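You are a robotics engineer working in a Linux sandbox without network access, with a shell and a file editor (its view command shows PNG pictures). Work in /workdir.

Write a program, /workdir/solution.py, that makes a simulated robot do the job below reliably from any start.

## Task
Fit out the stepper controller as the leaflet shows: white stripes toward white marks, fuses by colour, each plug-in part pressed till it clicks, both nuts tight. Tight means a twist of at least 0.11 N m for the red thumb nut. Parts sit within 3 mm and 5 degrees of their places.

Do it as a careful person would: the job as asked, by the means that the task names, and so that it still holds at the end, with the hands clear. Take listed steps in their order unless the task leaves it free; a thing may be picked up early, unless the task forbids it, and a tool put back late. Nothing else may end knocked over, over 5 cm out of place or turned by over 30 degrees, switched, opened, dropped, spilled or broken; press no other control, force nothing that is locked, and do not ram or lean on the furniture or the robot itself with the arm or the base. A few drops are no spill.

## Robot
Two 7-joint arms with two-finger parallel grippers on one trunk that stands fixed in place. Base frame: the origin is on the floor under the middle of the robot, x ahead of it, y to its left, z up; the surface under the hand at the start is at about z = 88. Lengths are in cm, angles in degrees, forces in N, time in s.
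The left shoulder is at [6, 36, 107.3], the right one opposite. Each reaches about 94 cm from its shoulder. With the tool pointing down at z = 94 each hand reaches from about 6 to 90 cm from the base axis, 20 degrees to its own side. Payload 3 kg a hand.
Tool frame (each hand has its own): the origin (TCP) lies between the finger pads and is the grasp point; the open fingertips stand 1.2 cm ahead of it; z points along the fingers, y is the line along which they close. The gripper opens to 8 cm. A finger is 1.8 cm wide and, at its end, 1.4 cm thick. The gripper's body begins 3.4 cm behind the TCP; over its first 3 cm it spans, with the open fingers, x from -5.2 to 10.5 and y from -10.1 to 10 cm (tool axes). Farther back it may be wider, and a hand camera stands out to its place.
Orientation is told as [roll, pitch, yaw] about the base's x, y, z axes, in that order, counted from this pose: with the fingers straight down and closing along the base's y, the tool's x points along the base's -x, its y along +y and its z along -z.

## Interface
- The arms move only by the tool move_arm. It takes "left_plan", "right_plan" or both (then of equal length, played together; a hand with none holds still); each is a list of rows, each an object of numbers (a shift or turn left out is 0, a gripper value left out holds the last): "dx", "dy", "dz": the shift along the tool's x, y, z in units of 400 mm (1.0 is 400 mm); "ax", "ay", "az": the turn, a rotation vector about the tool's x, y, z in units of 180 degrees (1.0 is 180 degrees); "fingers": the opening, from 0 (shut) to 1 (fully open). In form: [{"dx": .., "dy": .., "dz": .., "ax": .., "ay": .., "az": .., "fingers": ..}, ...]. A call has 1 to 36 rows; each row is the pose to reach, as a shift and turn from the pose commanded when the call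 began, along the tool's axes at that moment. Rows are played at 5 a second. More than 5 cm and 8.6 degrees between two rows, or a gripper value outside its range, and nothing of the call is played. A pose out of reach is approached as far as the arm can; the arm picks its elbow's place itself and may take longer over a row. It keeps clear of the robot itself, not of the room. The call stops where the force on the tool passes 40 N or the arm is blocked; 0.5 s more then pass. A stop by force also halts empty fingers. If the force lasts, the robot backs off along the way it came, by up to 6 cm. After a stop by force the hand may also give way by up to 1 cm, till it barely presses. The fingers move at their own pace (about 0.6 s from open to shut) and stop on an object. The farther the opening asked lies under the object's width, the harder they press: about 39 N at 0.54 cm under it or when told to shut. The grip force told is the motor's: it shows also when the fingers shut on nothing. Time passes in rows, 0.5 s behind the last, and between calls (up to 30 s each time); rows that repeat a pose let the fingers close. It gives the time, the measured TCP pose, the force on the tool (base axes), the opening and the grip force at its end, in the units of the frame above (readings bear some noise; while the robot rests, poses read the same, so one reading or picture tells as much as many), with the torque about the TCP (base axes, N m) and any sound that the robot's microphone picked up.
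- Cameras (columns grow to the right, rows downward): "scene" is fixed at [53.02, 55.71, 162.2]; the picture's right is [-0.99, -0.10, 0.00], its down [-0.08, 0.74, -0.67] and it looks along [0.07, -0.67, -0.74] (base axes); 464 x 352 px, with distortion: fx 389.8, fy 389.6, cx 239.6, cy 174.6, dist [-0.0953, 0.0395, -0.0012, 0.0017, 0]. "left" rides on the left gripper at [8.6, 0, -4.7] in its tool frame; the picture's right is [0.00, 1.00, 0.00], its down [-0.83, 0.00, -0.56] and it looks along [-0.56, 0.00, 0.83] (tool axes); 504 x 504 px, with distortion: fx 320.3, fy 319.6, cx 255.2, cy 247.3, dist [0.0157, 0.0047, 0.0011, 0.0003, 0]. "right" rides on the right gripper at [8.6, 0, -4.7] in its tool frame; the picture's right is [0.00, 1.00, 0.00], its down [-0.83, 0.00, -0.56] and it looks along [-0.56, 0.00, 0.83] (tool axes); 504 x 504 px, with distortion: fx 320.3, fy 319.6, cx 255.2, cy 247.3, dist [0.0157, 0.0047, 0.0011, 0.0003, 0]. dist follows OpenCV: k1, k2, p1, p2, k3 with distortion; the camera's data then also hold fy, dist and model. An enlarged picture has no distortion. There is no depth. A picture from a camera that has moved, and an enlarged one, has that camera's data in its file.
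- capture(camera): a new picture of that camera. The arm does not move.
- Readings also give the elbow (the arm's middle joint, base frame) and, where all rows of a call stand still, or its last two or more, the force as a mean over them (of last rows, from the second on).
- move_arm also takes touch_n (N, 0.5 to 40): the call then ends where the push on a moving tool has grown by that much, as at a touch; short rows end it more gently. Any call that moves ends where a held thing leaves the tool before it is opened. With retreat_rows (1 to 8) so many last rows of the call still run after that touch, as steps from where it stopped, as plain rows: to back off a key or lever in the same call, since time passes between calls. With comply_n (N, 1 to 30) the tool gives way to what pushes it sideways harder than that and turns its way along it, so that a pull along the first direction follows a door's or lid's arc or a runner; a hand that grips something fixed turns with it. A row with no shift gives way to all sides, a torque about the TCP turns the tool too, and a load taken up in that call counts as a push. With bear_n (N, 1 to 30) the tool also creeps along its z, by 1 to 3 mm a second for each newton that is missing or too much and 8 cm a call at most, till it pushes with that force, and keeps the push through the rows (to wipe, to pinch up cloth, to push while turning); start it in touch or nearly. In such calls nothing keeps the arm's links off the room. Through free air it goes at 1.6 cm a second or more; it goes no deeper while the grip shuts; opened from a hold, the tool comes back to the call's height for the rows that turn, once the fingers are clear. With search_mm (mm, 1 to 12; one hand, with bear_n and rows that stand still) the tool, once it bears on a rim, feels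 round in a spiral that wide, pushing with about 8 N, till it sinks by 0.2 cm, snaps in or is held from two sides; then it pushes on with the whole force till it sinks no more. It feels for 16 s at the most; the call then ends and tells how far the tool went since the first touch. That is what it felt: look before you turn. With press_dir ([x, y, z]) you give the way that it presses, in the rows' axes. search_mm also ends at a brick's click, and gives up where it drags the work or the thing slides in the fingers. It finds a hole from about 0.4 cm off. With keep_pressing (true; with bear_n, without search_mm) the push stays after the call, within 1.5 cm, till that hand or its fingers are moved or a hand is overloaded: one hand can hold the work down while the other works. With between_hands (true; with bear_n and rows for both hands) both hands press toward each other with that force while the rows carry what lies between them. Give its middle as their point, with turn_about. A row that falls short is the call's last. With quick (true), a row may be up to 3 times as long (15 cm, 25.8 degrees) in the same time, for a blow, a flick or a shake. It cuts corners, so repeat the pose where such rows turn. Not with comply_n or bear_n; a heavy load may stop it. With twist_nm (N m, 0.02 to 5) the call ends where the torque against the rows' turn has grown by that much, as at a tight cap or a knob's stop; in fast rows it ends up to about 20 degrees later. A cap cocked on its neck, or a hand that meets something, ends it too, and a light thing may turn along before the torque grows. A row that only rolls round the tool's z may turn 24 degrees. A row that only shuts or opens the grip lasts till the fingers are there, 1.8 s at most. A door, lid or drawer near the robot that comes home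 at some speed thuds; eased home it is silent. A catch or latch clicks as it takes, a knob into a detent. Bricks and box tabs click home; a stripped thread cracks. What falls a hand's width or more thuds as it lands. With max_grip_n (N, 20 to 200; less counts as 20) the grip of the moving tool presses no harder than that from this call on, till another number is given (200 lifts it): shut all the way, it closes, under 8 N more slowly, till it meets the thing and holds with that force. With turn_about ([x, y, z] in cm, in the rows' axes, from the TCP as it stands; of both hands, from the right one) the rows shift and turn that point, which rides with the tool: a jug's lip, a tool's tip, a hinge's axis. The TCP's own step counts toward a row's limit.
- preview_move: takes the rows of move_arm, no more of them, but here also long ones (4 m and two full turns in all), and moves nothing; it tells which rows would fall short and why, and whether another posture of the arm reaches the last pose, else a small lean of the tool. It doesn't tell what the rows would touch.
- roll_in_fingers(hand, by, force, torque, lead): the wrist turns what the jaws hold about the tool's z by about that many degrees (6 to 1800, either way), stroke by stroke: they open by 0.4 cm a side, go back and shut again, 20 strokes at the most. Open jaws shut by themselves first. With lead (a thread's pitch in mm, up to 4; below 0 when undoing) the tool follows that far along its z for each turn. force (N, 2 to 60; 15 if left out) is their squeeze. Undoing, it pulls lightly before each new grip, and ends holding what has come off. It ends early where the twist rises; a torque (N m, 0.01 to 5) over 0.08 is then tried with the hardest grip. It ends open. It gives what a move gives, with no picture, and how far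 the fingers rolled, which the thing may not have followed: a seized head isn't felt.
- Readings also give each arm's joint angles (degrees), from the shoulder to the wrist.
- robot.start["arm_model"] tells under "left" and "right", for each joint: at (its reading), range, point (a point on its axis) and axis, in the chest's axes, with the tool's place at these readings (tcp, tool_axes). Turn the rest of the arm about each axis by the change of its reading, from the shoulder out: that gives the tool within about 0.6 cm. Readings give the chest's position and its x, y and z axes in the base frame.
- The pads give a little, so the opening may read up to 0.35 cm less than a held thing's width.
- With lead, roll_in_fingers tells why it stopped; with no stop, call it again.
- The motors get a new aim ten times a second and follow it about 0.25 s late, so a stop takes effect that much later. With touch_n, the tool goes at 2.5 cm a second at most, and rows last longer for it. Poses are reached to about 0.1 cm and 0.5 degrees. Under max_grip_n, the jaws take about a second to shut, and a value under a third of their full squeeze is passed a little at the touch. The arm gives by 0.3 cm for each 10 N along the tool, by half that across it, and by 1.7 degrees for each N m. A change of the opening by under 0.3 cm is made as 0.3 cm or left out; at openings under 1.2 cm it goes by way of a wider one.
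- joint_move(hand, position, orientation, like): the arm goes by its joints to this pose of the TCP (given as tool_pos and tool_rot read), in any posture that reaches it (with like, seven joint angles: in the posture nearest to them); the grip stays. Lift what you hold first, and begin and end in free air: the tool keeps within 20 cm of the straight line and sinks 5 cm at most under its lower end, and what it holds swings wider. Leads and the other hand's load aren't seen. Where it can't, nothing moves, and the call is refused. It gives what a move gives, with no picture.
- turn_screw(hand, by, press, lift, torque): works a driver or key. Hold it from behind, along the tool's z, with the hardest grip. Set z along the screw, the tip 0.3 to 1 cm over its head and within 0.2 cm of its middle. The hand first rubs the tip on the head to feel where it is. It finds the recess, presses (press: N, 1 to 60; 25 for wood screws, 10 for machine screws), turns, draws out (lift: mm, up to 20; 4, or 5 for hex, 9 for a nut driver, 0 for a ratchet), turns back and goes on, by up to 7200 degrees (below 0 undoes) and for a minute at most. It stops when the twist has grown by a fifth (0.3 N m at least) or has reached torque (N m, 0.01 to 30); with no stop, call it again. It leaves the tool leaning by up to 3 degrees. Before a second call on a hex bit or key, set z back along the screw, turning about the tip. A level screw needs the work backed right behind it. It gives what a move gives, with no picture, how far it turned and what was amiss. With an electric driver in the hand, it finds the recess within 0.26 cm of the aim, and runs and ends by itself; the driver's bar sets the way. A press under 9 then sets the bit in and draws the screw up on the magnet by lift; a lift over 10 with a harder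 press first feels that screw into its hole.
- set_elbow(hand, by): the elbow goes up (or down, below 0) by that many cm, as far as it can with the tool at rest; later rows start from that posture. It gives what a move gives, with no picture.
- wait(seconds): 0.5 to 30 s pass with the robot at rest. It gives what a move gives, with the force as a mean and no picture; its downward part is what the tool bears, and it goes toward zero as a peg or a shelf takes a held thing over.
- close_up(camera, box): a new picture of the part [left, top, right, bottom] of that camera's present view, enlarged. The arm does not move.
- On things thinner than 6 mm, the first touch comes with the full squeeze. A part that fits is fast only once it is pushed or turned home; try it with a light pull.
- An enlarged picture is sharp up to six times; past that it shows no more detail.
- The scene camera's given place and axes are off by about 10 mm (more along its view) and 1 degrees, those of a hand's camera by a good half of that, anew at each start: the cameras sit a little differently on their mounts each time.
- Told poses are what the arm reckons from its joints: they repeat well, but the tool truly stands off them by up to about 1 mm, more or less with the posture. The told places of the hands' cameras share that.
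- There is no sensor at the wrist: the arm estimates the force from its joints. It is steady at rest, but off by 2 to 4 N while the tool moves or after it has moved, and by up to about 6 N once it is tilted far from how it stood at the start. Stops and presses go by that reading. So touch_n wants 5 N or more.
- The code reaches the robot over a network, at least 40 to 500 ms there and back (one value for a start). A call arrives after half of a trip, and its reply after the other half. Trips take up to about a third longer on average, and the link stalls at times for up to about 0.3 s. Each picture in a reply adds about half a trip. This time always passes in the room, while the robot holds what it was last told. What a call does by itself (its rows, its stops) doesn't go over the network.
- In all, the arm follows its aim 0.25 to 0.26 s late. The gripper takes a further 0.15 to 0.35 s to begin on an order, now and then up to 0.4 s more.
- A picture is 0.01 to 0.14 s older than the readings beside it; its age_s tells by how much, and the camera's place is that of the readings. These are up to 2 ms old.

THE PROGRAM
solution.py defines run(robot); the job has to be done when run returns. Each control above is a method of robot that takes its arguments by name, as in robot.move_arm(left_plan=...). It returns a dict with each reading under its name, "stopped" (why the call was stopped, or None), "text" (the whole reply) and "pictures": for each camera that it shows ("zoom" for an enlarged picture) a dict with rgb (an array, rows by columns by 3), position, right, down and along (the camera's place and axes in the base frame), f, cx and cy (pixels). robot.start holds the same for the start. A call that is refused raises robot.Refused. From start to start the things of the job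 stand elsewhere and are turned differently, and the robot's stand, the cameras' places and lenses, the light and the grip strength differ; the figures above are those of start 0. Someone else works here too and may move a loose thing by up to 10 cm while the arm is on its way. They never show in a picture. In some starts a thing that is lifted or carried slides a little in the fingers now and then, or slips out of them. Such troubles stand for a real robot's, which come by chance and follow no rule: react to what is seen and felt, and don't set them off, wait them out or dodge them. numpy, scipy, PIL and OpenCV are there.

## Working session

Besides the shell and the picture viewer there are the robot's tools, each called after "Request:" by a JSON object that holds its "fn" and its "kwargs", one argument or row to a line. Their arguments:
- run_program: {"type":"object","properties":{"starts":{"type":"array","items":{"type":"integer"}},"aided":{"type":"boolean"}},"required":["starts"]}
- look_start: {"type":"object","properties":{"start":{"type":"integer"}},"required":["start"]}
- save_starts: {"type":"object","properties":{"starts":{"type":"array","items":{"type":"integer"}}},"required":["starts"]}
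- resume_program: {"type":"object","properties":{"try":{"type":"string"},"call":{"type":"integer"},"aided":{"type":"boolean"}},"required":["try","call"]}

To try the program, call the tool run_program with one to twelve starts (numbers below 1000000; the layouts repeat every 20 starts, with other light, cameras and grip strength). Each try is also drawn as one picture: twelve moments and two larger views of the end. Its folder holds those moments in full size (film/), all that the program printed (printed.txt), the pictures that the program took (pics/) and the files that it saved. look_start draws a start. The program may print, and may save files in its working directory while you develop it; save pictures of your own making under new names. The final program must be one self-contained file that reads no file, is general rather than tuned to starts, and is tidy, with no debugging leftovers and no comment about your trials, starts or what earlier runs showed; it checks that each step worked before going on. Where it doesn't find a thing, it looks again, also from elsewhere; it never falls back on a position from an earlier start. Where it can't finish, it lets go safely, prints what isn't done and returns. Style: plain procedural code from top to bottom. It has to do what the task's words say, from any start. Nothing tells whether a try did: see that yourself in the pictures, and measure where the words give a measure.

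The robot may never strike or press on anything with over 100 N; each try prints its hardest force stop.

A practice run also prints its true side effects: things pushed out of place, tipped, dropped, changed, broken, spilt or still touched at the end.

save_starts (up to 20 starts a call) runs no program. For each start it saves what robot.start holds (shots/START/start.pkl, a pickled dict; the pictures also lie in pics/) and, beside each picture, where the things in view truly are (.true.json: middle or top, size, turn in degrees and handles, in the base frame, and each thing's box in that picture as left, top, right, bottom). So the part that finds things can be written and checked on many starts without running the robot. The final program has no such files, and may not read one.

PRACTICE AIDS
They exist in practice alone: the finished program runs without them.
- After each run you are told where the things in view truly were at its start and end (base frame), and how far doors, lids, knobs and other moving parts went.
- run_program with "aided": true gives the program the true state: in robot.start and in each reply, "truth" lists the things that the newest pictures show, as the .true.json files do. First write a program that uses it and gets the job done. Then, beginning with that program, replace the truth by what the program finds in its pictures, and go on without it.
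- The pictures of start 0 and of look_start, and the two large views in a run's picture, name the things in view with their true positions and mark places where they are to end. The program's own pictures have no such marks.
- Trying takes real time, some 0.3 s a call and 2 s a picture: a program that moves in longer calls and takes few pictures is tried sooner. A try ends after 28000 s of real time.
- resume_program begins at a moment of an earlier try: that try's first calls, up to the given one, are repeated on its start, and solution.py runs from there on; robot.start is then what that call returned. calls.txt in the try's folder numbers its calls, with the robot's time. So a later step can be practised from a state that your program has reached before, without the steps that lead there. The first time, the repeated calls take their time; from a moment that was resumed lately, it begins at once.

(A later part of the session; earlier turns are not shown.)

View /workdir/runs/022_start62/film.png

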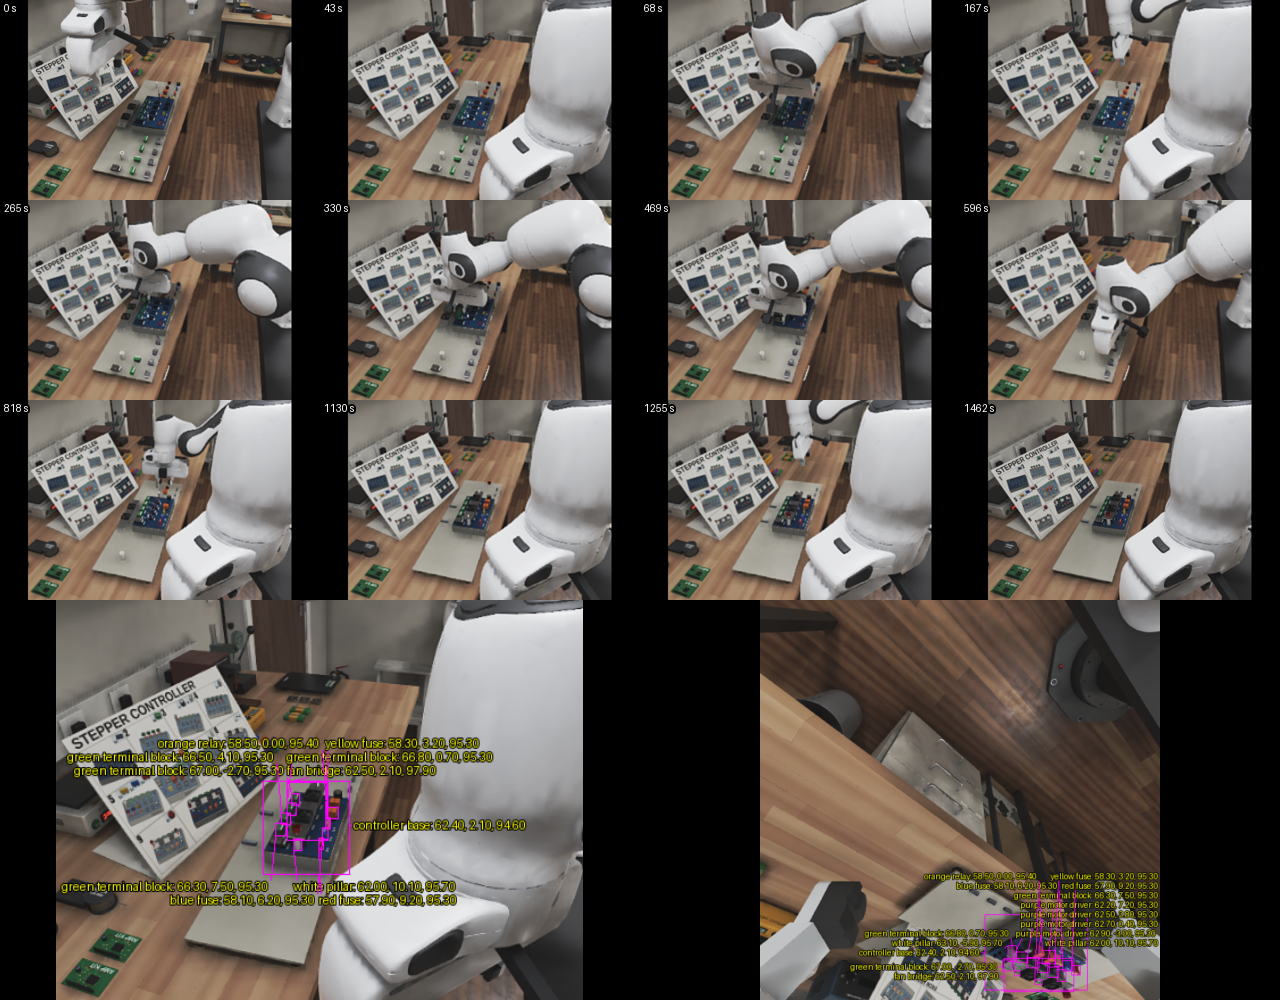

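```bash
cd /workdir; ls; ls tmp | head -80; wc -l src/*; cat build.sh; cat src/a_model.py
```

```text
__pycache__
build.sh
pics
runs
shots
solution.py
src
start0
tmp
NOROLL
ba0.py
ba1.pkl
ba1.py
blk.py
bundle.py
bviews.pkl
cal_r.pkl
dev.py
geo.py
hooks.py
lib0.py
load.py
m.png
m1.py
m2.png
m2.py
m3.py
m4.py
m5.py
m6.py
m7.py
m_driver.png
m_fuse.png
m_knob.png
m_module.png
m_relay.png
m_terminal.png
modcams.pkl
mos.py
o1.txt
o2.txt
p.sh
plan_test.py
q.py
s1.pkl
s2.pkl
sheet.py
sheet_left.png
sheet_right.png
sheet_scene.png
src_v1
stat.py
sum.py
t1.py
t2.py
t3.py
t4.py
t5.py
t6.py
t7.py
x1.py
x2.py
x3.py
x_drop.py
  231 src/a_model.py
  269 src/b_vision.py
  158 src/c_motion.py
   71 src/d_board.py
  153 src/e_search.py
  159 src/f_planning.py
  240 src/g_handling.py
   38 src/z_job.py
 1319 total
#!/bin/bash
# ./build.sh [dev [extra.py]]
cd /workdir; cat src/[a-z]_*.py > solution.py
if [ "$1" = dev ]; then cat tmp/hooks.py >> solution.py; [ -n "$2" ] && cat $2 >> solution.py; fi
python3 -m py_compile solution.py
"""Fits out the stepper controller in the order of its leaflet.

Lengths are in cm and poses are 4 x 4 matrices. The board's frame has its origin in the middle of the
circuit board's top, x along the rows of sockets and y from the fuses to the terminal blocks. A part's
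frame has its origin under its foot, with the white stripe toward -y.
"""
from collections import namedtuple
from functools import lru_cache

import cv2
import numpy as np
from numpy.linalg import inv, norm
from scipy.ndimage import maximum_filter
from scipy.optimize import least_squares
from scipy.signal import argrelmin
from scipy.spatial.transform import Rotation

# A box, or with depth 0 a cylinder; with no height it is a print.
Solid = namedtuple("Solid", "x y width depth bottom top colour", defaults=[None])

COLUMNS = (5.1, 1.7, -1.7, -5.1)
FUSES = {"red": -7.4, "blue": -4.4, "yellow": -1.4}
STUDS = [Solid(x, 0.3, 0.49, 0, 0, 4.5) for x in (-8, 8)]
SOCKETS = ([Solid(x, 4.4, 2.08, 1.18, 0, 0.7, "green") for x in COLUMNS]
           + [Solid(x, 0.3, 1.58, 2.08, 0, 0.7) for x in COLUMNS]
           + [Solid(x, -3.9, 1.93, 0.72, 0, 0.7, shade) for shade, x in FUSES.items()]
           + [Solid(x, -3.9, 1.58, 1.98, 0, 0.7) for x in (1.8, 5.0)]
           + [Solid(-8, 3.9, 1.68, 3.08, 0, 0.7), Solid(8.1, -3.9, 1.29, 1.29, 0, 0.68), Solid(8.1, -3.9, 0.6, 0, 0.68, 1.75)])
MARKS = ([Solid(x, 3.55, 1.82, 0.32, 0, 0, "white") for x in COLUMNS]
         + [Solid(x, -1.05, 1.42, 0.37, 0, 0, "white") for x in COLUMNS]
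         + [Solid(-8, 2.05, 1.52, 0.37, 0, 0, "white")])
BOARD = MARKS + SOCKETS + STUDS + [Solid(8.2, y, 0.8, 0, 0, 0.6) for y in (3.5, 4.9)]
TRAY_X, TRAY_Y, TRAY_Z, TABLE_Z = 28.7, (-6.45, 13.0), -3.75, -6.15
HOUSING = [Solid(0, 0, 19.6, 12.4, TRAY_Z, 0)]
TRAY = [Solid(0, sum(TRAY_Y) / 2, 2 * TRAY_X, TRAY_Y[1] - TRAY_Y[0], TABLE_Z, TRAY_Z)]
TABLE = [Solid(0, 27.5, 160, 80, TABLE_Z - 4, TABLE_Z)]

# Each colour's hue in degrees, and the least saturation that counts.
HUES = {"red": (1, 0.2), "orange": (20, 0.2), "yellow": (50, 0.2), "green": (131, 0.14), "board": (213, 0.2),
        "blue": (225, 0.2), "purple": (267, 0.11)}

SHAPES = {
    "terminal block": [Solid(0, 0, 1.6, 0.7, 0, 0.58), Solid(0, 0, 2.03, 1.18, 0.58, 1.87, "green"),
                       Solid(0, -0.45, 1.92, 0.25, 1.89, 1.89, "white")]
                      + [Solid(x, 0.07, 0.345, 0, 1.89, 1.89) for x in (-0.75, -0.25, 0.25, 0.75)],
    "driver": [Solid(0, 0, 1.1, 1.6, 0, 0.58), Solid(0, 0, 1.53, 2.09, 0.58, 0.75, "purple"),
               Solid(0, 0.15, 1.29, 1.4, 0.75, 0.94), Solid(0, -0.87, 1.4, 0.3, 0.75, 0.9, "white")]
              + [Solid(x * 0.29, 0.15, 0.125, 1.4, 0.94, 1.96) for x in range(-2, 3)],
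    "module": [Solid(0, 0, 1.2, 2.6, 0, 0.58), Solid(0, 0, 1.8, 3.19, 0.58, 0.74, "dark"),
               Solid(0, 0.25, 1.44, 1.98, 0.74, 1.53), Solid(0, -1.31, 1.5, 0.4, 0.74, 1.03, "white")],
    "knob": [Solid(0, 0, 1.8, 0, 0, 1.5, "dark"), Solid(0, 0, 1.59, 0, 1.5, 1.6), Solid(0, 0, 1.31, 0, 1.6, 1.6)],
    "relay": [Solid(0, 0, 1.1, 1.5, 0, 0.59), Solid(0, 0, 1.51, 1.93, 0.59, 2.11, "orange")],
    "pillar": [Solid(0, 0, 1.4, 0, 0, 3.0, "pale"), Solid(0, 0, 0.65, 0, 3.0, 3.0)],
    "nut": [Solid(0, 0, 1.2, 0, 0, 0.3), Solid(0, 0, 1.6, 0, 0.3, 1.2, "red"), Solid(0, 0, 0.64, 0, 1.2, 1.2)],
    "bridge": [Solid(0, 0, 18, 3.41, 0, 0.3)]
              + [Solid(x, 0, 2.99, 2.99, 0.3, 1.28, "dark") for x in (-3.4, 3.4)]
              + [Solid(x, 0, 2.78, 0, 1.28, 1.28) for x in (-3.4, 3.4)]
              + [Solid(x, 0, 0.58, 0, 0.3, 0.3) for x in (-8, 8)],
    **{shade + " fuse": [Solid(0, 0, 1.81, 0.5, 0.56, 1.8, shade)] + [Solid(x, 0, 0.5, 0.07, 0, 0.56) for x in (-0.46, 0.46)]
       for shade in FUSES},
}

# period: the turn after which a part looks the same, 0 if it is round. stand: its foot's height in its stand on the tray.
# entry: how far above its seat it first meets the board's counterpart. hold: where the fingertips go (x, y, z).
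# widths: what the jaws span along its y and its x.
Part = namedtuple("Part", "period stand entry hold widths")
PARTS = {
    "terminal block": Part(360, 0, 0.65, (0, 0, 1.0), (1.15, 2.07)),
    "driver": Part(360, 0, 0.65, (0, 0.15, 1.1), (1.4, 1.3)),
    "relay": Part(180, 0, 0.65, (0, 0, 1.1), (1.95, 1.55)),
    "nut": Part(0, 0, 1.3, (0, 0, 0.4), (1.6, 1.6)),
    **{shade + " fuse": Part(180, 0.07, 0.65, (0, 0, 0.9), (0.5, 1.89)) for shade in FUSES},
    "knob": Part(0, 0, 1.2, (0, 0, 0.6), (1.8, 1.8)),
    "module": Part(360, 0, 0.65, (0, 0.25, 1.14), (1.96, 1.46)),
    "pillar": Part(0, 0, 4.6, (0, 0, 1.8), (1.4, 1.4)),
    "bridge": Part(180, 0.8, 1.6, (3.4, 0, 0.55), (3.0, 3.0)),
}
ON_STUDS = ("pillar", "bridge", "nut")
NUT_PITCH, NUT_TRAVEL, NUT_TWIST = 0.08, 0.45, 0.16

# The leaflet's steps: each part with its seat (x, y, z) on the board.
STEPS = ([("terminal block", (x, 4.4, 0.1)) for x in COLUMNS]
         + [("knob", (8.1, -3.9, 0.72)), ("module", (-8, 3.9, 0.1))]
         + [("driver", (x, 0.3, 0.1)) for x in COLUMNS]
         + [(shade + " fuse", (x, -3.9, 0.1)) for shade, x in FUSES.items()]
         + [("relay", (x, -3.9, 0.1)) for x in (1.8, 5.0)]
         + [("pillar", (x, 0.3, 0)) for x in (8, -8)]
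         + [("bridge", (0, 0.3, 3.0))]
         + [("nut", (x, 0.3, 3.3)) for x in (-8, 8)])

SHOULDERS = {"left": np.array([6.0, 36.0, 107.3]), "right": np.array([6.0, -36.0, 107.3])}
SIDE = {"left": 1, "right": -1}
DOWN = np.diag([-1.0, 1.0, -1.0, 1.0])
MOUNT = np.array([[0, -0.8268, -0.5625, 8.56], [1, 0, 0, 0], [0, -0.5625, 0.8268, -4.7], [0, 0, 0, 1]])
TIP = 1.2
ARM_REACH = 70.9
STEEP = 32
STILL = [(0, 0)]

state = {}


class Failed(Exception):
    """A step did not work out."""


# ---------------------------------------------------------------- poses

def flat(x=0.0, y=0.0, z=0.0, yaw=0.0):
    """A shift with a turn about z, in degrees."""
    return nudge([x, y, z, 0, 0, yaw])


def nudge(vector):
    """The pose of a shift and a rotation vector in degrees."""
    pose = np.eye(4)
    pose[:3, :3] = Rotation.from_rotvec(vector[3:6], degrees=True).as_matrix()
    pose[:3, 3] = vector[:3]
    return pose


def unfold(pose):
    """The shift and the rotation vector of a pose."""
    return np.r_[pose[:3, 3], Rotation.from_matrix(pose[:3, :3]).as_rotvec(degrees=True)]


def carry(pose, points):
    return np.asarray(points, float) @ pose[:3, :3].T + pose[:3, 3]


def raised(pose, height):
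    return flat(z=height) @ pose


def yaw_of(pose):
    return np.degrees(np.arctan2(-pose[0, 1], pose[1, 1]))


def wrapped(angle, period=360):
    return (angle + period / 2) % period - period / 2


def tilt_of(pose):
    return np.degrees(np.arccos(np.clip(pose[2, 2], -1, 1)))


def lean_of(tool):
    return 180 - tilt_of(tool)


def apart(first, second):
    return norm(first[:2, 3] - second[:2, 3])


def turn_between(first, second):
    return norm(unfold(inv(first) @ second)[3:])


# ---------------------------------------------------------------- shapes

def skin(solids):
    """Points all over the boxes around these solids."""
    points = []
    for x, y, width, depth, bottom, top, _ in solids:
        size = np.array([width, depth or width, top - bottom])
        grid = np.stack(np.meshgrid(*[np.linspace(-0.5, 0.5, int(side / 0.55) + 2) for side in size]), -1).reshape(-1, 3)
        points.append(grid[(abs(grid) == 0.5).any(1)] * size + [x, y, (top + bottom) / 2])
    return np.vstack(points)


def beside(points, solid):
    """How far the points lie outside a solid's ground plan."""
    local = points[:, :2] - [solid.x, solid.y]
    if solid.depth:
        return (abs(local) - [solid.width / 2, solid.depth / 2]).max(1)
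    return norm(local, axis=1) - solid.width / 2


def gap(points, things):
    """How near the points come to any of the things, which are (pose, solids); 1.3 cm at most."""
    least = 1.3
    for pose, solids in things:
        local = carry(inv(pose), points)
        local = local[local[:, 2] < max(solid.top for solid in solids) + least]
        for solid in solids:
            off = np.maximum(local[:, 2] - solid.top, solid.bottom - local[:, 2])
            if solid.top > solid.bottom and (off < least).any():
                least = min(least, np.maximum(beside(local[off < least], solid), off[off < least]).min())
    return least


def centre_of(kind):
    """A part's centre of mass, roughly."""
    solids = SHAPES[kind]
    return np.average([(s.x, s.y, (s.top + s.bottom) / 2) for s in solids], 0,
                      [s.width * (s.depth or s.width) * (s.top - s.bottom) for s in solids])


@lru_cache(None)
def rests(kind):
    """The poses in which a part stays put on the plane z = 0, with its centre over the origin; upright first."""
    found = [flat(z=PARTS[kind].stand)]
    if kind == "bridge":
        return found + [flat()]
    points = skin(SHAPES[kind])
    for turn in range(0, PARTS[kind].period or 1, 90):
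        last = 170 if turn or kind == "pillar" else 183
        poses = [nudge([0, 0, 0, 0, tilt, 0]) @ flat(yaw=turn) @ flat(*-centre_of(kind)) for tilt in range(50, last)]
        heights = np.array([-carry(pose, points)[:, 2].min() for pose in poses])
        found += [raised(poses[k], heights[k]) for k in argrelmin(heights, order=5)[0]]
    return found


def ends_of(kind, pose):
    """A pose, and for a pillar also the one with its ends swapped."""
    return [pose, pose @ nudge([0, 0, SHAPES[kind][0].top, 0, 180, 0])] if kind == "pillar" else [pose]


def likes(kind, pose):
    """The poses in which a part looks as it does in this one."""
    return [end @ flat(yaw=turn) for end in ends_of(kind, pose) for turn in range(0, 360, PARTS[kind].period or 30)]


def nearest_like(kind, pose, model):
    """Of the poses in which a part looks as it does in this one, that which is turned most like the model."""
    pose = min(ends_of(kind, pose), key=lambda end: tilt_of(inv(end) @ model))
    change, period = inv(pose) @ model, PARTS[kind].period
    spin = np.degrees(np.arctan2(change[1, 0] - change[0, 1], change[0, 0] + change[1, 1]))
    return pose @ flat(yaw=period * round(spin / period) if period else spin)
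```

```bash
cd /workdir; cat src/b_vision.py src/c_motion.py
```

```text
# ---------------------------------------------------------------- matching shapes to pictures

def told_camera(picture):
    u, _, vt = np.linalg.svd(np.stack([picture["right"], picture["down"], picture["along"]], 1))
    pose = np.eye(4)
    pose[:3, :3], pose[:3, 3] = u @ vt, picture["position"]
    return pose


def make_view(picture, hand):
    rgb = (np.asarray(picture["rgb"]) * state[hand]["gains"]).astype(np.float32)
    told = told_camera(picture)
    return {"told": told, "camera": told @ state[hand]["mount"], "f": picture["f"], "rgb": rgb,
            "centre": np.array([picture["cx"], picture["cy"]]), "size": np.array(rgb.shape[1::-1]),
            "tones": cv2.GaussianBlur(np.log(rgb + 40) * 100, (0, 0), 1.0), "maps": {}}


def project(view, points):
    seen = carry(inv(view["camera"]), points)
    return seen[..., :2] / np.maximum(seen[..., 2:], 0.5) * view["f"] + view["centre"]


def in_picture(view, pixels):
    return ((pixels > 3) & (pixels < view["size"] - 4)).all(-1)


def pixels_per_cm(view, pose):
    return view["f"] / max(carry(inv(view["camera"]), pose[:3, 3])[2], 5)


def sample(image, pixels):
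    pixels = pixels.astype(np.float32)
    return cv2.remap(image, pixels[..., 0], pixels[..., 1], cv2.INTER_LINEAR)


def hidden(points, eye, solids):
    """Which points lie behind or inside the solids, as seen from the eye."""
    skin = 0.015
    ray = eye - points
    ray = np.where(abs(ray) < 1e-9, 1e-9, ray)
    behind = np.zeros(len(points), bool)
    for x, y, width, depth, bottom, top, _ in solids:
        if top == bottom:
            continue
        ends = (np.array([[bottom + skin], [top - skin]]) - points[:, 2]) / ray[:, 2]
        enter, leave = np.maximum(ends.min(0), 0), np.minimum(ends.max(0), 1)
        start = points[:, :2] - [x, y]
        if depth:
            half = np.array([width, depth]) / 2 - skin
            ends = np.stack([-half - start, half - start]) / ray[:, :2]
            first, last = ends.min(0).max(1), ends.max(0).min(1)
        else:
            a, b = (ray[:, :2] ** 2).sum(1), (start * ray[:, :2]).sum(1)
            root = np.sqrt(np.maximum(b * b - a * ((start ** 2).sum(1) - (width / 2 - skin) ** 2), 0))
            first, last = (-b - root) / a, (-b + root) / a
        behind |= np.maximum(enter, first) < np.minimum(leave, last)
    return behind


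def visible(view, solids, pose, points, blockers):
    eye = view["camera"][:3, 3]
    world = carry(pose, points)
    keep = in_picture(view, project(view, world))
    for place, others in [(pose, solids), *blockers]:
        back = inv(place)
        keep[keep] = ~hidden(carry(back, world[keep]), carry(back, eye), others)
    return keep


def outline(view, solids, pose, gap, blockers=()):
    """Points along the edges of a shape that are in sight, and the edges' directions, in its frame."""
    eye = carry(inv(pose), view["camera"][:3, 3])
    points, ways, lines = [], [], []
    for x, y, width, depth, bottom, top, _ in solids:
        if depth:
            corners = np.array([[-1, -1], [1, -1], [1, 1], [-1, 1]]) * [width / 2, depth / 2] + [x, y]
            lines += [((*corners[k - 1], z), (*corners[k], z)) for z in {bottom, top} for k in range(4)]
        else:
            angle = np.linspace(0, 2 * np.pi, int(np.pi * width / gap) + 3, endpoint=False)
            for z in {bottom, top}:
                points.append(np.c_[np.cos(angle), np.sin(angle), 0 * angle] * width / 2 + [x, y, z])
                ways.append(np.c_[-np.sin(angle), np.cos(angle), 0 * angle])
            spread = np.arccos(min(1, width / 2 / np.hypot(eye[0] - x, eye[1] - y)))
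            angle = np.arctan2(eye[1] - y, eye[0] - x) + np.array([spread, -spread])
            corners = np.c_[np.cos(angle), np.sin(angle)] * width / 2 + [x, y]
        if top > bottom:
            lines += [((*corner, bottom), (*corner, top)) for corner in corners]
    for start, end in np.array(lines).reshape(-1, 2, 3):
        length = norm(end - start)
        count = max(2, round(length / gap))
        points.append(start + np.arange(1, count)[:, None] / count * (end - start))
        ways.append(np.tile((end - start) / length, (count - 1, 1)))
    points, ways = np.vstack(points), np.vstack(ways)
    keep = visible(view, solids, pose, points, blockers)
    return points[keep], ways[keep]


def paintwork(view, solids, pose, blockers=()):
    """For each colour of a shape, evenly spread points of that colour that are in sight, in its frame."""
    eye = carry(inv(pose), view["camera"][:3, 3])
    chance = np.random.default_rng(0)
    spots = {}
    for x, y, width, depth, bottom, top, colour in solids:
        if colour is None:
            continue
        middle, size = np.array([x, y, (top + bottom) / 2]), np.array([width, depth or width, top - bottom])
        sight = (eye - middle) / norm(eye - middle)
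        areas = np.roll(size, 1) * np.roll(size, 2) * abs(sight)
        faces = np.repeat([0, 1, 2], np.round(areas * min(100, 240 / areas.sum())).astype(int))
        points = chance.uniform(-0.5, 0.5, (len(faces), 3)) * np.maximum(size - 0.08, 0)
        points[np.arange(len(faces)), faces] = np.copysign(size / 2, sight)[faces]
        if not depth:
            points[:, :2] /= np.maximum(norm(points[:, :2], axis=1, keepdims=True) / (width / 2), 1)
        spots.setdefault(colour, []).append(points + middle)
    spots = {colour: np.vstack(points) for colour, points in spots.items()}
    return {colour: points[visible(view, solids, pose, points, blockers)] for colour, points in spots.items()}


def colour_map(view, colour):
    """How well each pixel suits a colour, from 0 to 1."""
    if colour not in view["maps"]:
        hue, richness, light = cv2.split(cv2.cvtColor(cv2.GaussianBlur(view["rgb"], (0, 0), 0.8), cv2.COLOR_RGB2HSV))
        if colour in HUES:
            middle, least = HUES[colour]
            suits = np.exp(-0.5 * (wrapped(hue - middle) / 14) ** 2) * np.clip(richness / least - 1, 0, 1)
        else:
            small = cv2.resize(light, (63, 63), interpolation=cv2.INTER_AREA).astype(np.uint8)
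            ratio = light / (cv2.resize(cv2.medianBlur(small, 31), light.shape[::-1]) + 1.0)
            low, high = {"dark": (0.75, 0.5), "white": (1.0, 1.3), "pale": (0.55, 0.95)}[colour]
            suits = np.clip((ratio - low) / (high - low), 0, 1)
            suits = suits * np.clip(3 - richness * (4.5 if colour == "dark" else 9), 0, 1)
        view["maps"][colour] = suits.astype(np.float32)
    return view["maps"][colour]


def edge_map(view, blur):
    """The picture's edges as vectors of twice their angle, spread over so many pixels."""
    blur = max(1.0, round(blur * 2) / 2)
    if blur not in view["maps"]:
        gx, gy = (cv2.Sobel(view["tones"], cv2.CV_32F, *order) / 8 for order in ((1, 0), (0, 1)))
        doubled = np.dstack([(gx * gx - gy * gy).mean(2), 2 * (gx * gy).mean(2)])
        power = norm(doubled, axis=2) + 1e-6
        floor = max(0.7, 3 * np.sqrt(np.median(power)))
        ridge = cv2.Canny((gx * 50).astype(np.int16), (gy * 50).astype(np.int16), 35 * floor, 60 * floor,
                          L2gradient=True) > 0
        field = doubled * (ridge / (power + floor ** 2))[..., None]
        field = cv2.GaussianBlur(field.astype(np.float32), (0, 0), blur) * blur * 2.5
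        view["maps"][blur] = field / np.maximum(norm(field, axis=2, keepdims=True), 1)
    return view["maps"][blur]


def edge_normals(view, pose, points, ways):
    pixels = project(view, carry(pose, points))
    along = project(view, carry(pose, points + 0.01 * ways)) - pixels
    return pixels, along[:, ::-1] * [-1, 1] / (norm(along, axis=1, keepdims=True) + 1e-9)


def moved(pose, anchor, change):
    """The pose after a shift and turn that are told in the anchor's frame."""
    return anchor @ nudge(change) @ inv(anchor) @ pose


def scores(view, solids, pose, anchor, changes, blur, blockers=()):
    """How well the shape's edges and its colours suit the picture after each of these small changes."""
    gap = max(0.07, blur * 2) * (2 if len(solids) > 12 else 1)
    points, ways = outline(view, solids, pose, gap, blockers)
    if len(points) < 10:
        return np.zeros((2, len(changes)))
    cells = np.round(project(view, carry(pose, points)) / (0.7 * gap * pixels_per_cm(view, pose)))
    distinct = np.unique(cells @ [1, 1j], return_index=True)[1]
    points, ways = points[distinct], ways[distinct]
    tweaked = [moved(pose, anchor, step) for step in np.eye(6) * 0.1]

    def shifted(spots):
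        pixels = project(view, carry(pose, spots))
        slopes = np.stack([project(view, carry(other, spots)) - pixels for other in tweaked]) * 10
        return pixels.astype(np.float32) + np.tensordot(changes.astype(np.float32), slopes.astype(np.float32), 1)

    nx, ny = edge_normals(view, pose, points, ways)[1].T
    found = sample(edge_map(view, blur * pixels_per_cm(view, pose)), shifted(points))
    edges = (found[..., 0] @ (nx * nx - ny * ny) + found[..., 1] @ (2 * nx * ny)) / len(points)
    colours, weights = [np.zeros(len(changes))], [1e-6]
    for colour, spots in paintwork(view, solids, pose, blockers).items():
        if len(spots):
            colours.append(sample(colour_map(view, colour), shifted(spots[::1 + len(spots) // 60])).mean(1))
            weights.append(min(len(spots), 40))
    return np.array([edges, np.average(colours, 0, weights)])


def merit(view, solids, pose, blockers=()):
    """How well a shape at this pose suits the picture, up to 1."""
    edges, colours = scores(view, solids, pose, pose, np.zeros((1, 6)), 0.035, blockers)[:, 0]
    return max(edges, 0) * (0.3 + 0.7 * colours)


def nearest_edges(view, pose, points, ways, reach):
    """For each point the best edge within so many pixels: its place, the way across it, and a weight."""
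    pixels, normals = edge_normals(view, pose, points, ways)
    steps = np.arange(-reach - 1.5, reach + 1.6, 0.5)
    line = pixels[:, None] + steps[:, None] * normals[:, None]
    tones = sample(view["tones"], line)
    slope = norm(tones[:, 2:] - tones[:, :-2], axis=2)
    before, middle, after, steps = slope[:, :-2], slope[:, 1:-1], slope[:, 2:], steps[2:-2]
    peaks = np.where((middle >= after) & (middle > before) & in_picture(view, line[:, 2:-2]), middle, 0)
    best = (np.arange(len(points)), (np.sqrt(peaks) * np.exp(-1.4 * (steps / reach) ** 2)).argmax(1))
    offset = steps[best[1]] + np.clip(0.25 * (before - after)[best]
                                      / np.minimum((before - 2 * middle + after)[best], -1e-6), -0.5, 0.5)
    return pixels + offset[:, None] * normals, normals, np.clip((peaks[best] - 1.5) / 5, 0, 1)


def fit(view, solids, pose, doubt, blockers=(), anchor=None, expected=None):
    """Moves a pose, by a millimetre or so, till the shape's edges lie on the picture's.

    doubt tells how far it may be from the expected pose along and about each axis of the anchor.
    """
    scale = pixels_per_cm(view, pose)
    anchor = flat(*pose[:3, 3]) if anchor is None else anchor
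    expected = pose if expected is None else expected
    doubt = np.maximum(doubt, 1e-3)
    change = unfold(inv(anchor) @ pose @ inv(expected) @ anchor)
    for reach in (0.08, 0.06, 0.04, 0.04):
        points, ways = outline(view, solids, pose, 0.15 if len(solids) > 12 else 0.08, blockers)
        if len(points) < 10:
            break
        reach = max(2.0, reach * scale)
        targets, normals, weights = nearest_edges(view, pose, points, ways, reach)
        weights = weights / (0.012 * scale) * np.sqrt((2 * len(solids) + 20) / len(points))

        def misses(vector):
            across = ((project(view, carry(moved(expected, anchor, vector), points)) - targets) * normals).sum(1)
            soft = reach / 3 * np.sign(across) * np.sqrt(np.log1p((3 * across / reach) ** 2))
            return np.r_[soft * weights, vector / doubt]

        change = least_squares(misses, change, x_scale=doubt, max_nfev=10).x
        pose = moved(expected, anchor, change)
    return pose


def climb(view, solids, pose, spread, blockers=(), anchor=None):
    """Tries ever smaller random changes of a pose and keeps those that suit the picture best."""
    chance = np.random.default_rng(1)
    for blur, share in ((0.08, 1.0), (0.06, 0.6), (0.04, 0.35), (0.03, 0.15)):
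        about = flat(*pose[:3, 3]) if anchor is None else anchor
        changes = np.r_[np.zeros((1, 6)), chance.normal(size=(1200, 6)) * spread * share]
        score = [1, 0.5] @ scores(view, solids, pose, about, changes, blur, blockers)
        pose = moved(pose, about, changes[score.argmax()])
    return pose


def slide(view, solids, guesses, span, step=0.1, blockers=()):
    """Slides each guess over a level square and gives (score, pose) where they suit best, best first."""
    line = np.arange(-span, span + step / 2, step)
    changes = np.array([(x, y, 0, 0, 0, 0) for x in line for y in line])
    rough = []
    for guess in guesses:
        score = [1, 0.5] @ scores(view, solids, guess, flat(*guess[:3, 3]), changes, 0.8 * step, blockers)
        rough.append((score.max(), nudge(changes[score.argmax()]) @ guess))
    return sorted(rough, key=lambda item: -item[0])


def refine(view, solids, poses, spread, blockers=()):
    """Fits each of the rough poses and gives the best as (merit, pose)."""
    found = []
    for pose in poses:
        pose = fit(view, solids, climb(view, solids, pose, spread, blockers), 2 * np.array(spread), blockers)
        found.append((merit(view, solids, pose, blockers), pose))
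    return max(found, key=lambda item: item[0])


# ---------------------------------------------------------------- moving and looking

def call(control, **arguments):
    try:
        state["reply"] = getattr(state["robot"], control)(**arguments)
    except state["robot"].Refused as refusal:
        raise Failed(f"{control} was refused: {refusal}") from refusal
    return state["reply"]


def reading(hand):
    pose = np.eye(4)
    pose[:3, :3] = Rotation.from_euler("xyz", state["reply"][hand + "_tool_rot"], degrees=True).as_matrix()
    pose[:3, 3] = state["reply"][hand + "_tool_pos"]
    return pose @ DOWN


def measured(hand):
    """The tool's pose as read, less the offset that the reading had at the last picture."""
    return reading(hand) @ state[hand]["offset"]


def heard(sound):
    return any(line.startswith("heard") and sound in line for line in state["reply"]["text"].splitlines())


def opening(hand):
    return state["reply"][hand + "_gripper_width"]


def aim(hand):
    return state[hand]["aim"]


def tray_of(hand):
    """The tray's frame as this hand sees it: the pose that the board had at first."""
    return state[hand]["tray"]


def board_of(hand):
    return tray_of(hand) @ state["drift"]


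def other(hand):
    return "left" if hand == "right" else "right"


def wrist_turn(hand, pose):
    """The tool's heading, counted within the turn that this wrist can make."""
    middle = -65 * SIDE[hand]
    return middle + wrapped(yaw_of(pose) - middle)


def stretch(hand, pose):
    """How far the wrist lies from the shoulder."""
    axis = pose[:3, 2]
    away = pose[:3, 3] - 20.7 * axis - SHOULDERS[hand]
    return np.hypot(away @ axis, norm(np.cross(away, axis)) - 8.8)


def reachable(hand, pose):
    """Whether the arm gets there; a hand that leans far has to point ahead with its camera on top."""
    if lean_of(pose) > STEEP and (lean_of(pose) > 101 or pose[2, 0] < 0 or pose[1, 1] > -0.97):
        return False
    return abs(wrist_turn(hand, pose) + 65 * SIDE[hand]) <= 135 and stretch(hand, pose) <= ARM_REACH


def drawn_in(hand, pose):
    """The pose, shifted toward the shoulder as far as the arm's length needs."""
    toward = SHOULDERS[hand][:2] - pose[:2, 3]
    while stretch(hand, pose) > ARM_REACH:
        pose = flat(*(0.2 * toward / norm(toward))) @ pose
    return pose


def between(hand, start, end, pace):
    """Poses that lead from start to end, a row apart."""
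    first, last = wrist_turn(hand, start), wrist_turn(hand, end)
    lean = unfold(inv(flat(yaw=-first) @ start) @ flat(yaw=-last) @ end) * [0, 0, 0, 1, 1, 1]
    shift = end[:3, 3] - start[:3, 3]
    count = int(max(norm(shift) / pace, (abs(last - first) + norm(lean)) / 8)) + 1
    poses = []
    for share in np.arange(1, count + 1) / count:
        pose = flat(yaw=share * (last - first)) @ start @ nudge(share * lean)
        pose[:3, 3] = start[:3, 3] + share * shift
        poses.append(pose)
    return poses


def move(hand, waypoints, fingers=None, pace=4.0, **options):
    """Leads the tool through the waypoints and lets it come to rest. Tells whether it got to the last one."""
    poses = [aim(hand)]
    for waypoint in waypoints:
        poses += between(hand, poses[-1], waypoint, pace)
    poses += [poses[-1]] * (0 if "bear_n" in options else 3)
    for first in range(1, len(poses), 36):
        rows = []
        for pose in poses[first:first + 36]:
            change = unfold(inv(aim(hand)) @ pose) / [40, 40, 40, 180, 180, 180]
            rows.append(dict(zip(("dx", "dy", "dz", "ax", "ay", "az"), change.tolist())))
            if fingers is not None:
                rows[-1]["fingers"] = float(np.clip(fingers / 8, 0, 1))
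        reply = call("move_arm", **{hand + "_plan": rows}, **options)
        miss = unfold(inv(pose) @ measured(hand))
        if reply["stopped"] or norm(miss[:3]) > 0.6 or norm(miss[3:]) > 3 or "bear_n" in options:
            state[hand]["aim"] = measured(hand)
            return False
        state[hand]["aim"] = pose
    return True


def grip(hand, width, **options):
    move(hand, [aim(hand)], width, **options)
    return opening(hand)


def way_up(hand, pose, height):
    """Poses that lead straight up to this height and there bring a leaning hand back to pointing down."""
    above = drawn_in(hand, raised(pose, max(0, height - pose[2, 3])))
    if lean_of(pose) <= STEEP:
        return [above]
    return [above, drawn_in(hand, flat(*above[:3, 3], yaw_of(above)) @ DOWN)]


def travel(hand, goal, fingers=None, pace=4.0):
    """Goes up, across above the studs, and down."""
    clear = tray_of(hand)[2, 3] + 5.2 + TIP
    if not move(hand, [*way_up(hand, aim(hand), clear), *way_up(hand, goal, clear)[::-1], goal], fingers, pace):
        raise Failed(f"the {hand} hand did not get where it was sent")


def park(hand):
    """Takes a hand out of the other's way."""
    rest = flat(36, 46 * SIDE[hand], 116, -45 * SIDE[hand]) @ DOWN
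    if norm(aim(hand)[:3, 3] - rest[:3, 3]) > 3:
        move(hand, [*way_up(hand, aim(hand), 106), rest])


def camera_pose(heading, lean, target, distance):
    """The tool pose whose camera looks at the target from this far."""
    pose = flat(yaw=heading) @ nudge([0, 0, 0, *lean, 0]) @ DOWN
    pose[:3, 3] = target - carry(pose @ MOUNT, [0, 0, distance])
    return pose


def look(hand, target, half):
    """An enlarged picture of what lies within half cm of the target."""
    lens = state["robot"].start["pictures"][hand]
    seen = carry(inv(aim(hand) @ MOUNT @ state[hand]["mount"]), target)
    size = np.clip(half * lens["f"] / seen[2], 42, 250)
    middle = np.clip(seen[:2] / seen[2] * lens["f"] + [lens["cx"], lens["cy"]], size, 503 - size)
    box = np.r_[middle - size, middle + size].round().astype(int).tolist()
    view = make_view(state["robot"].close_up(camera=hand, box=box)["pictures"]["zoom"], hand)
    view["tool"] = state[hand]["aim"] = view["told"] @ inv(MOUNT)
    state[hand]["offset"] = inv(reading(hand)) @ view["tool"]
    return view
```

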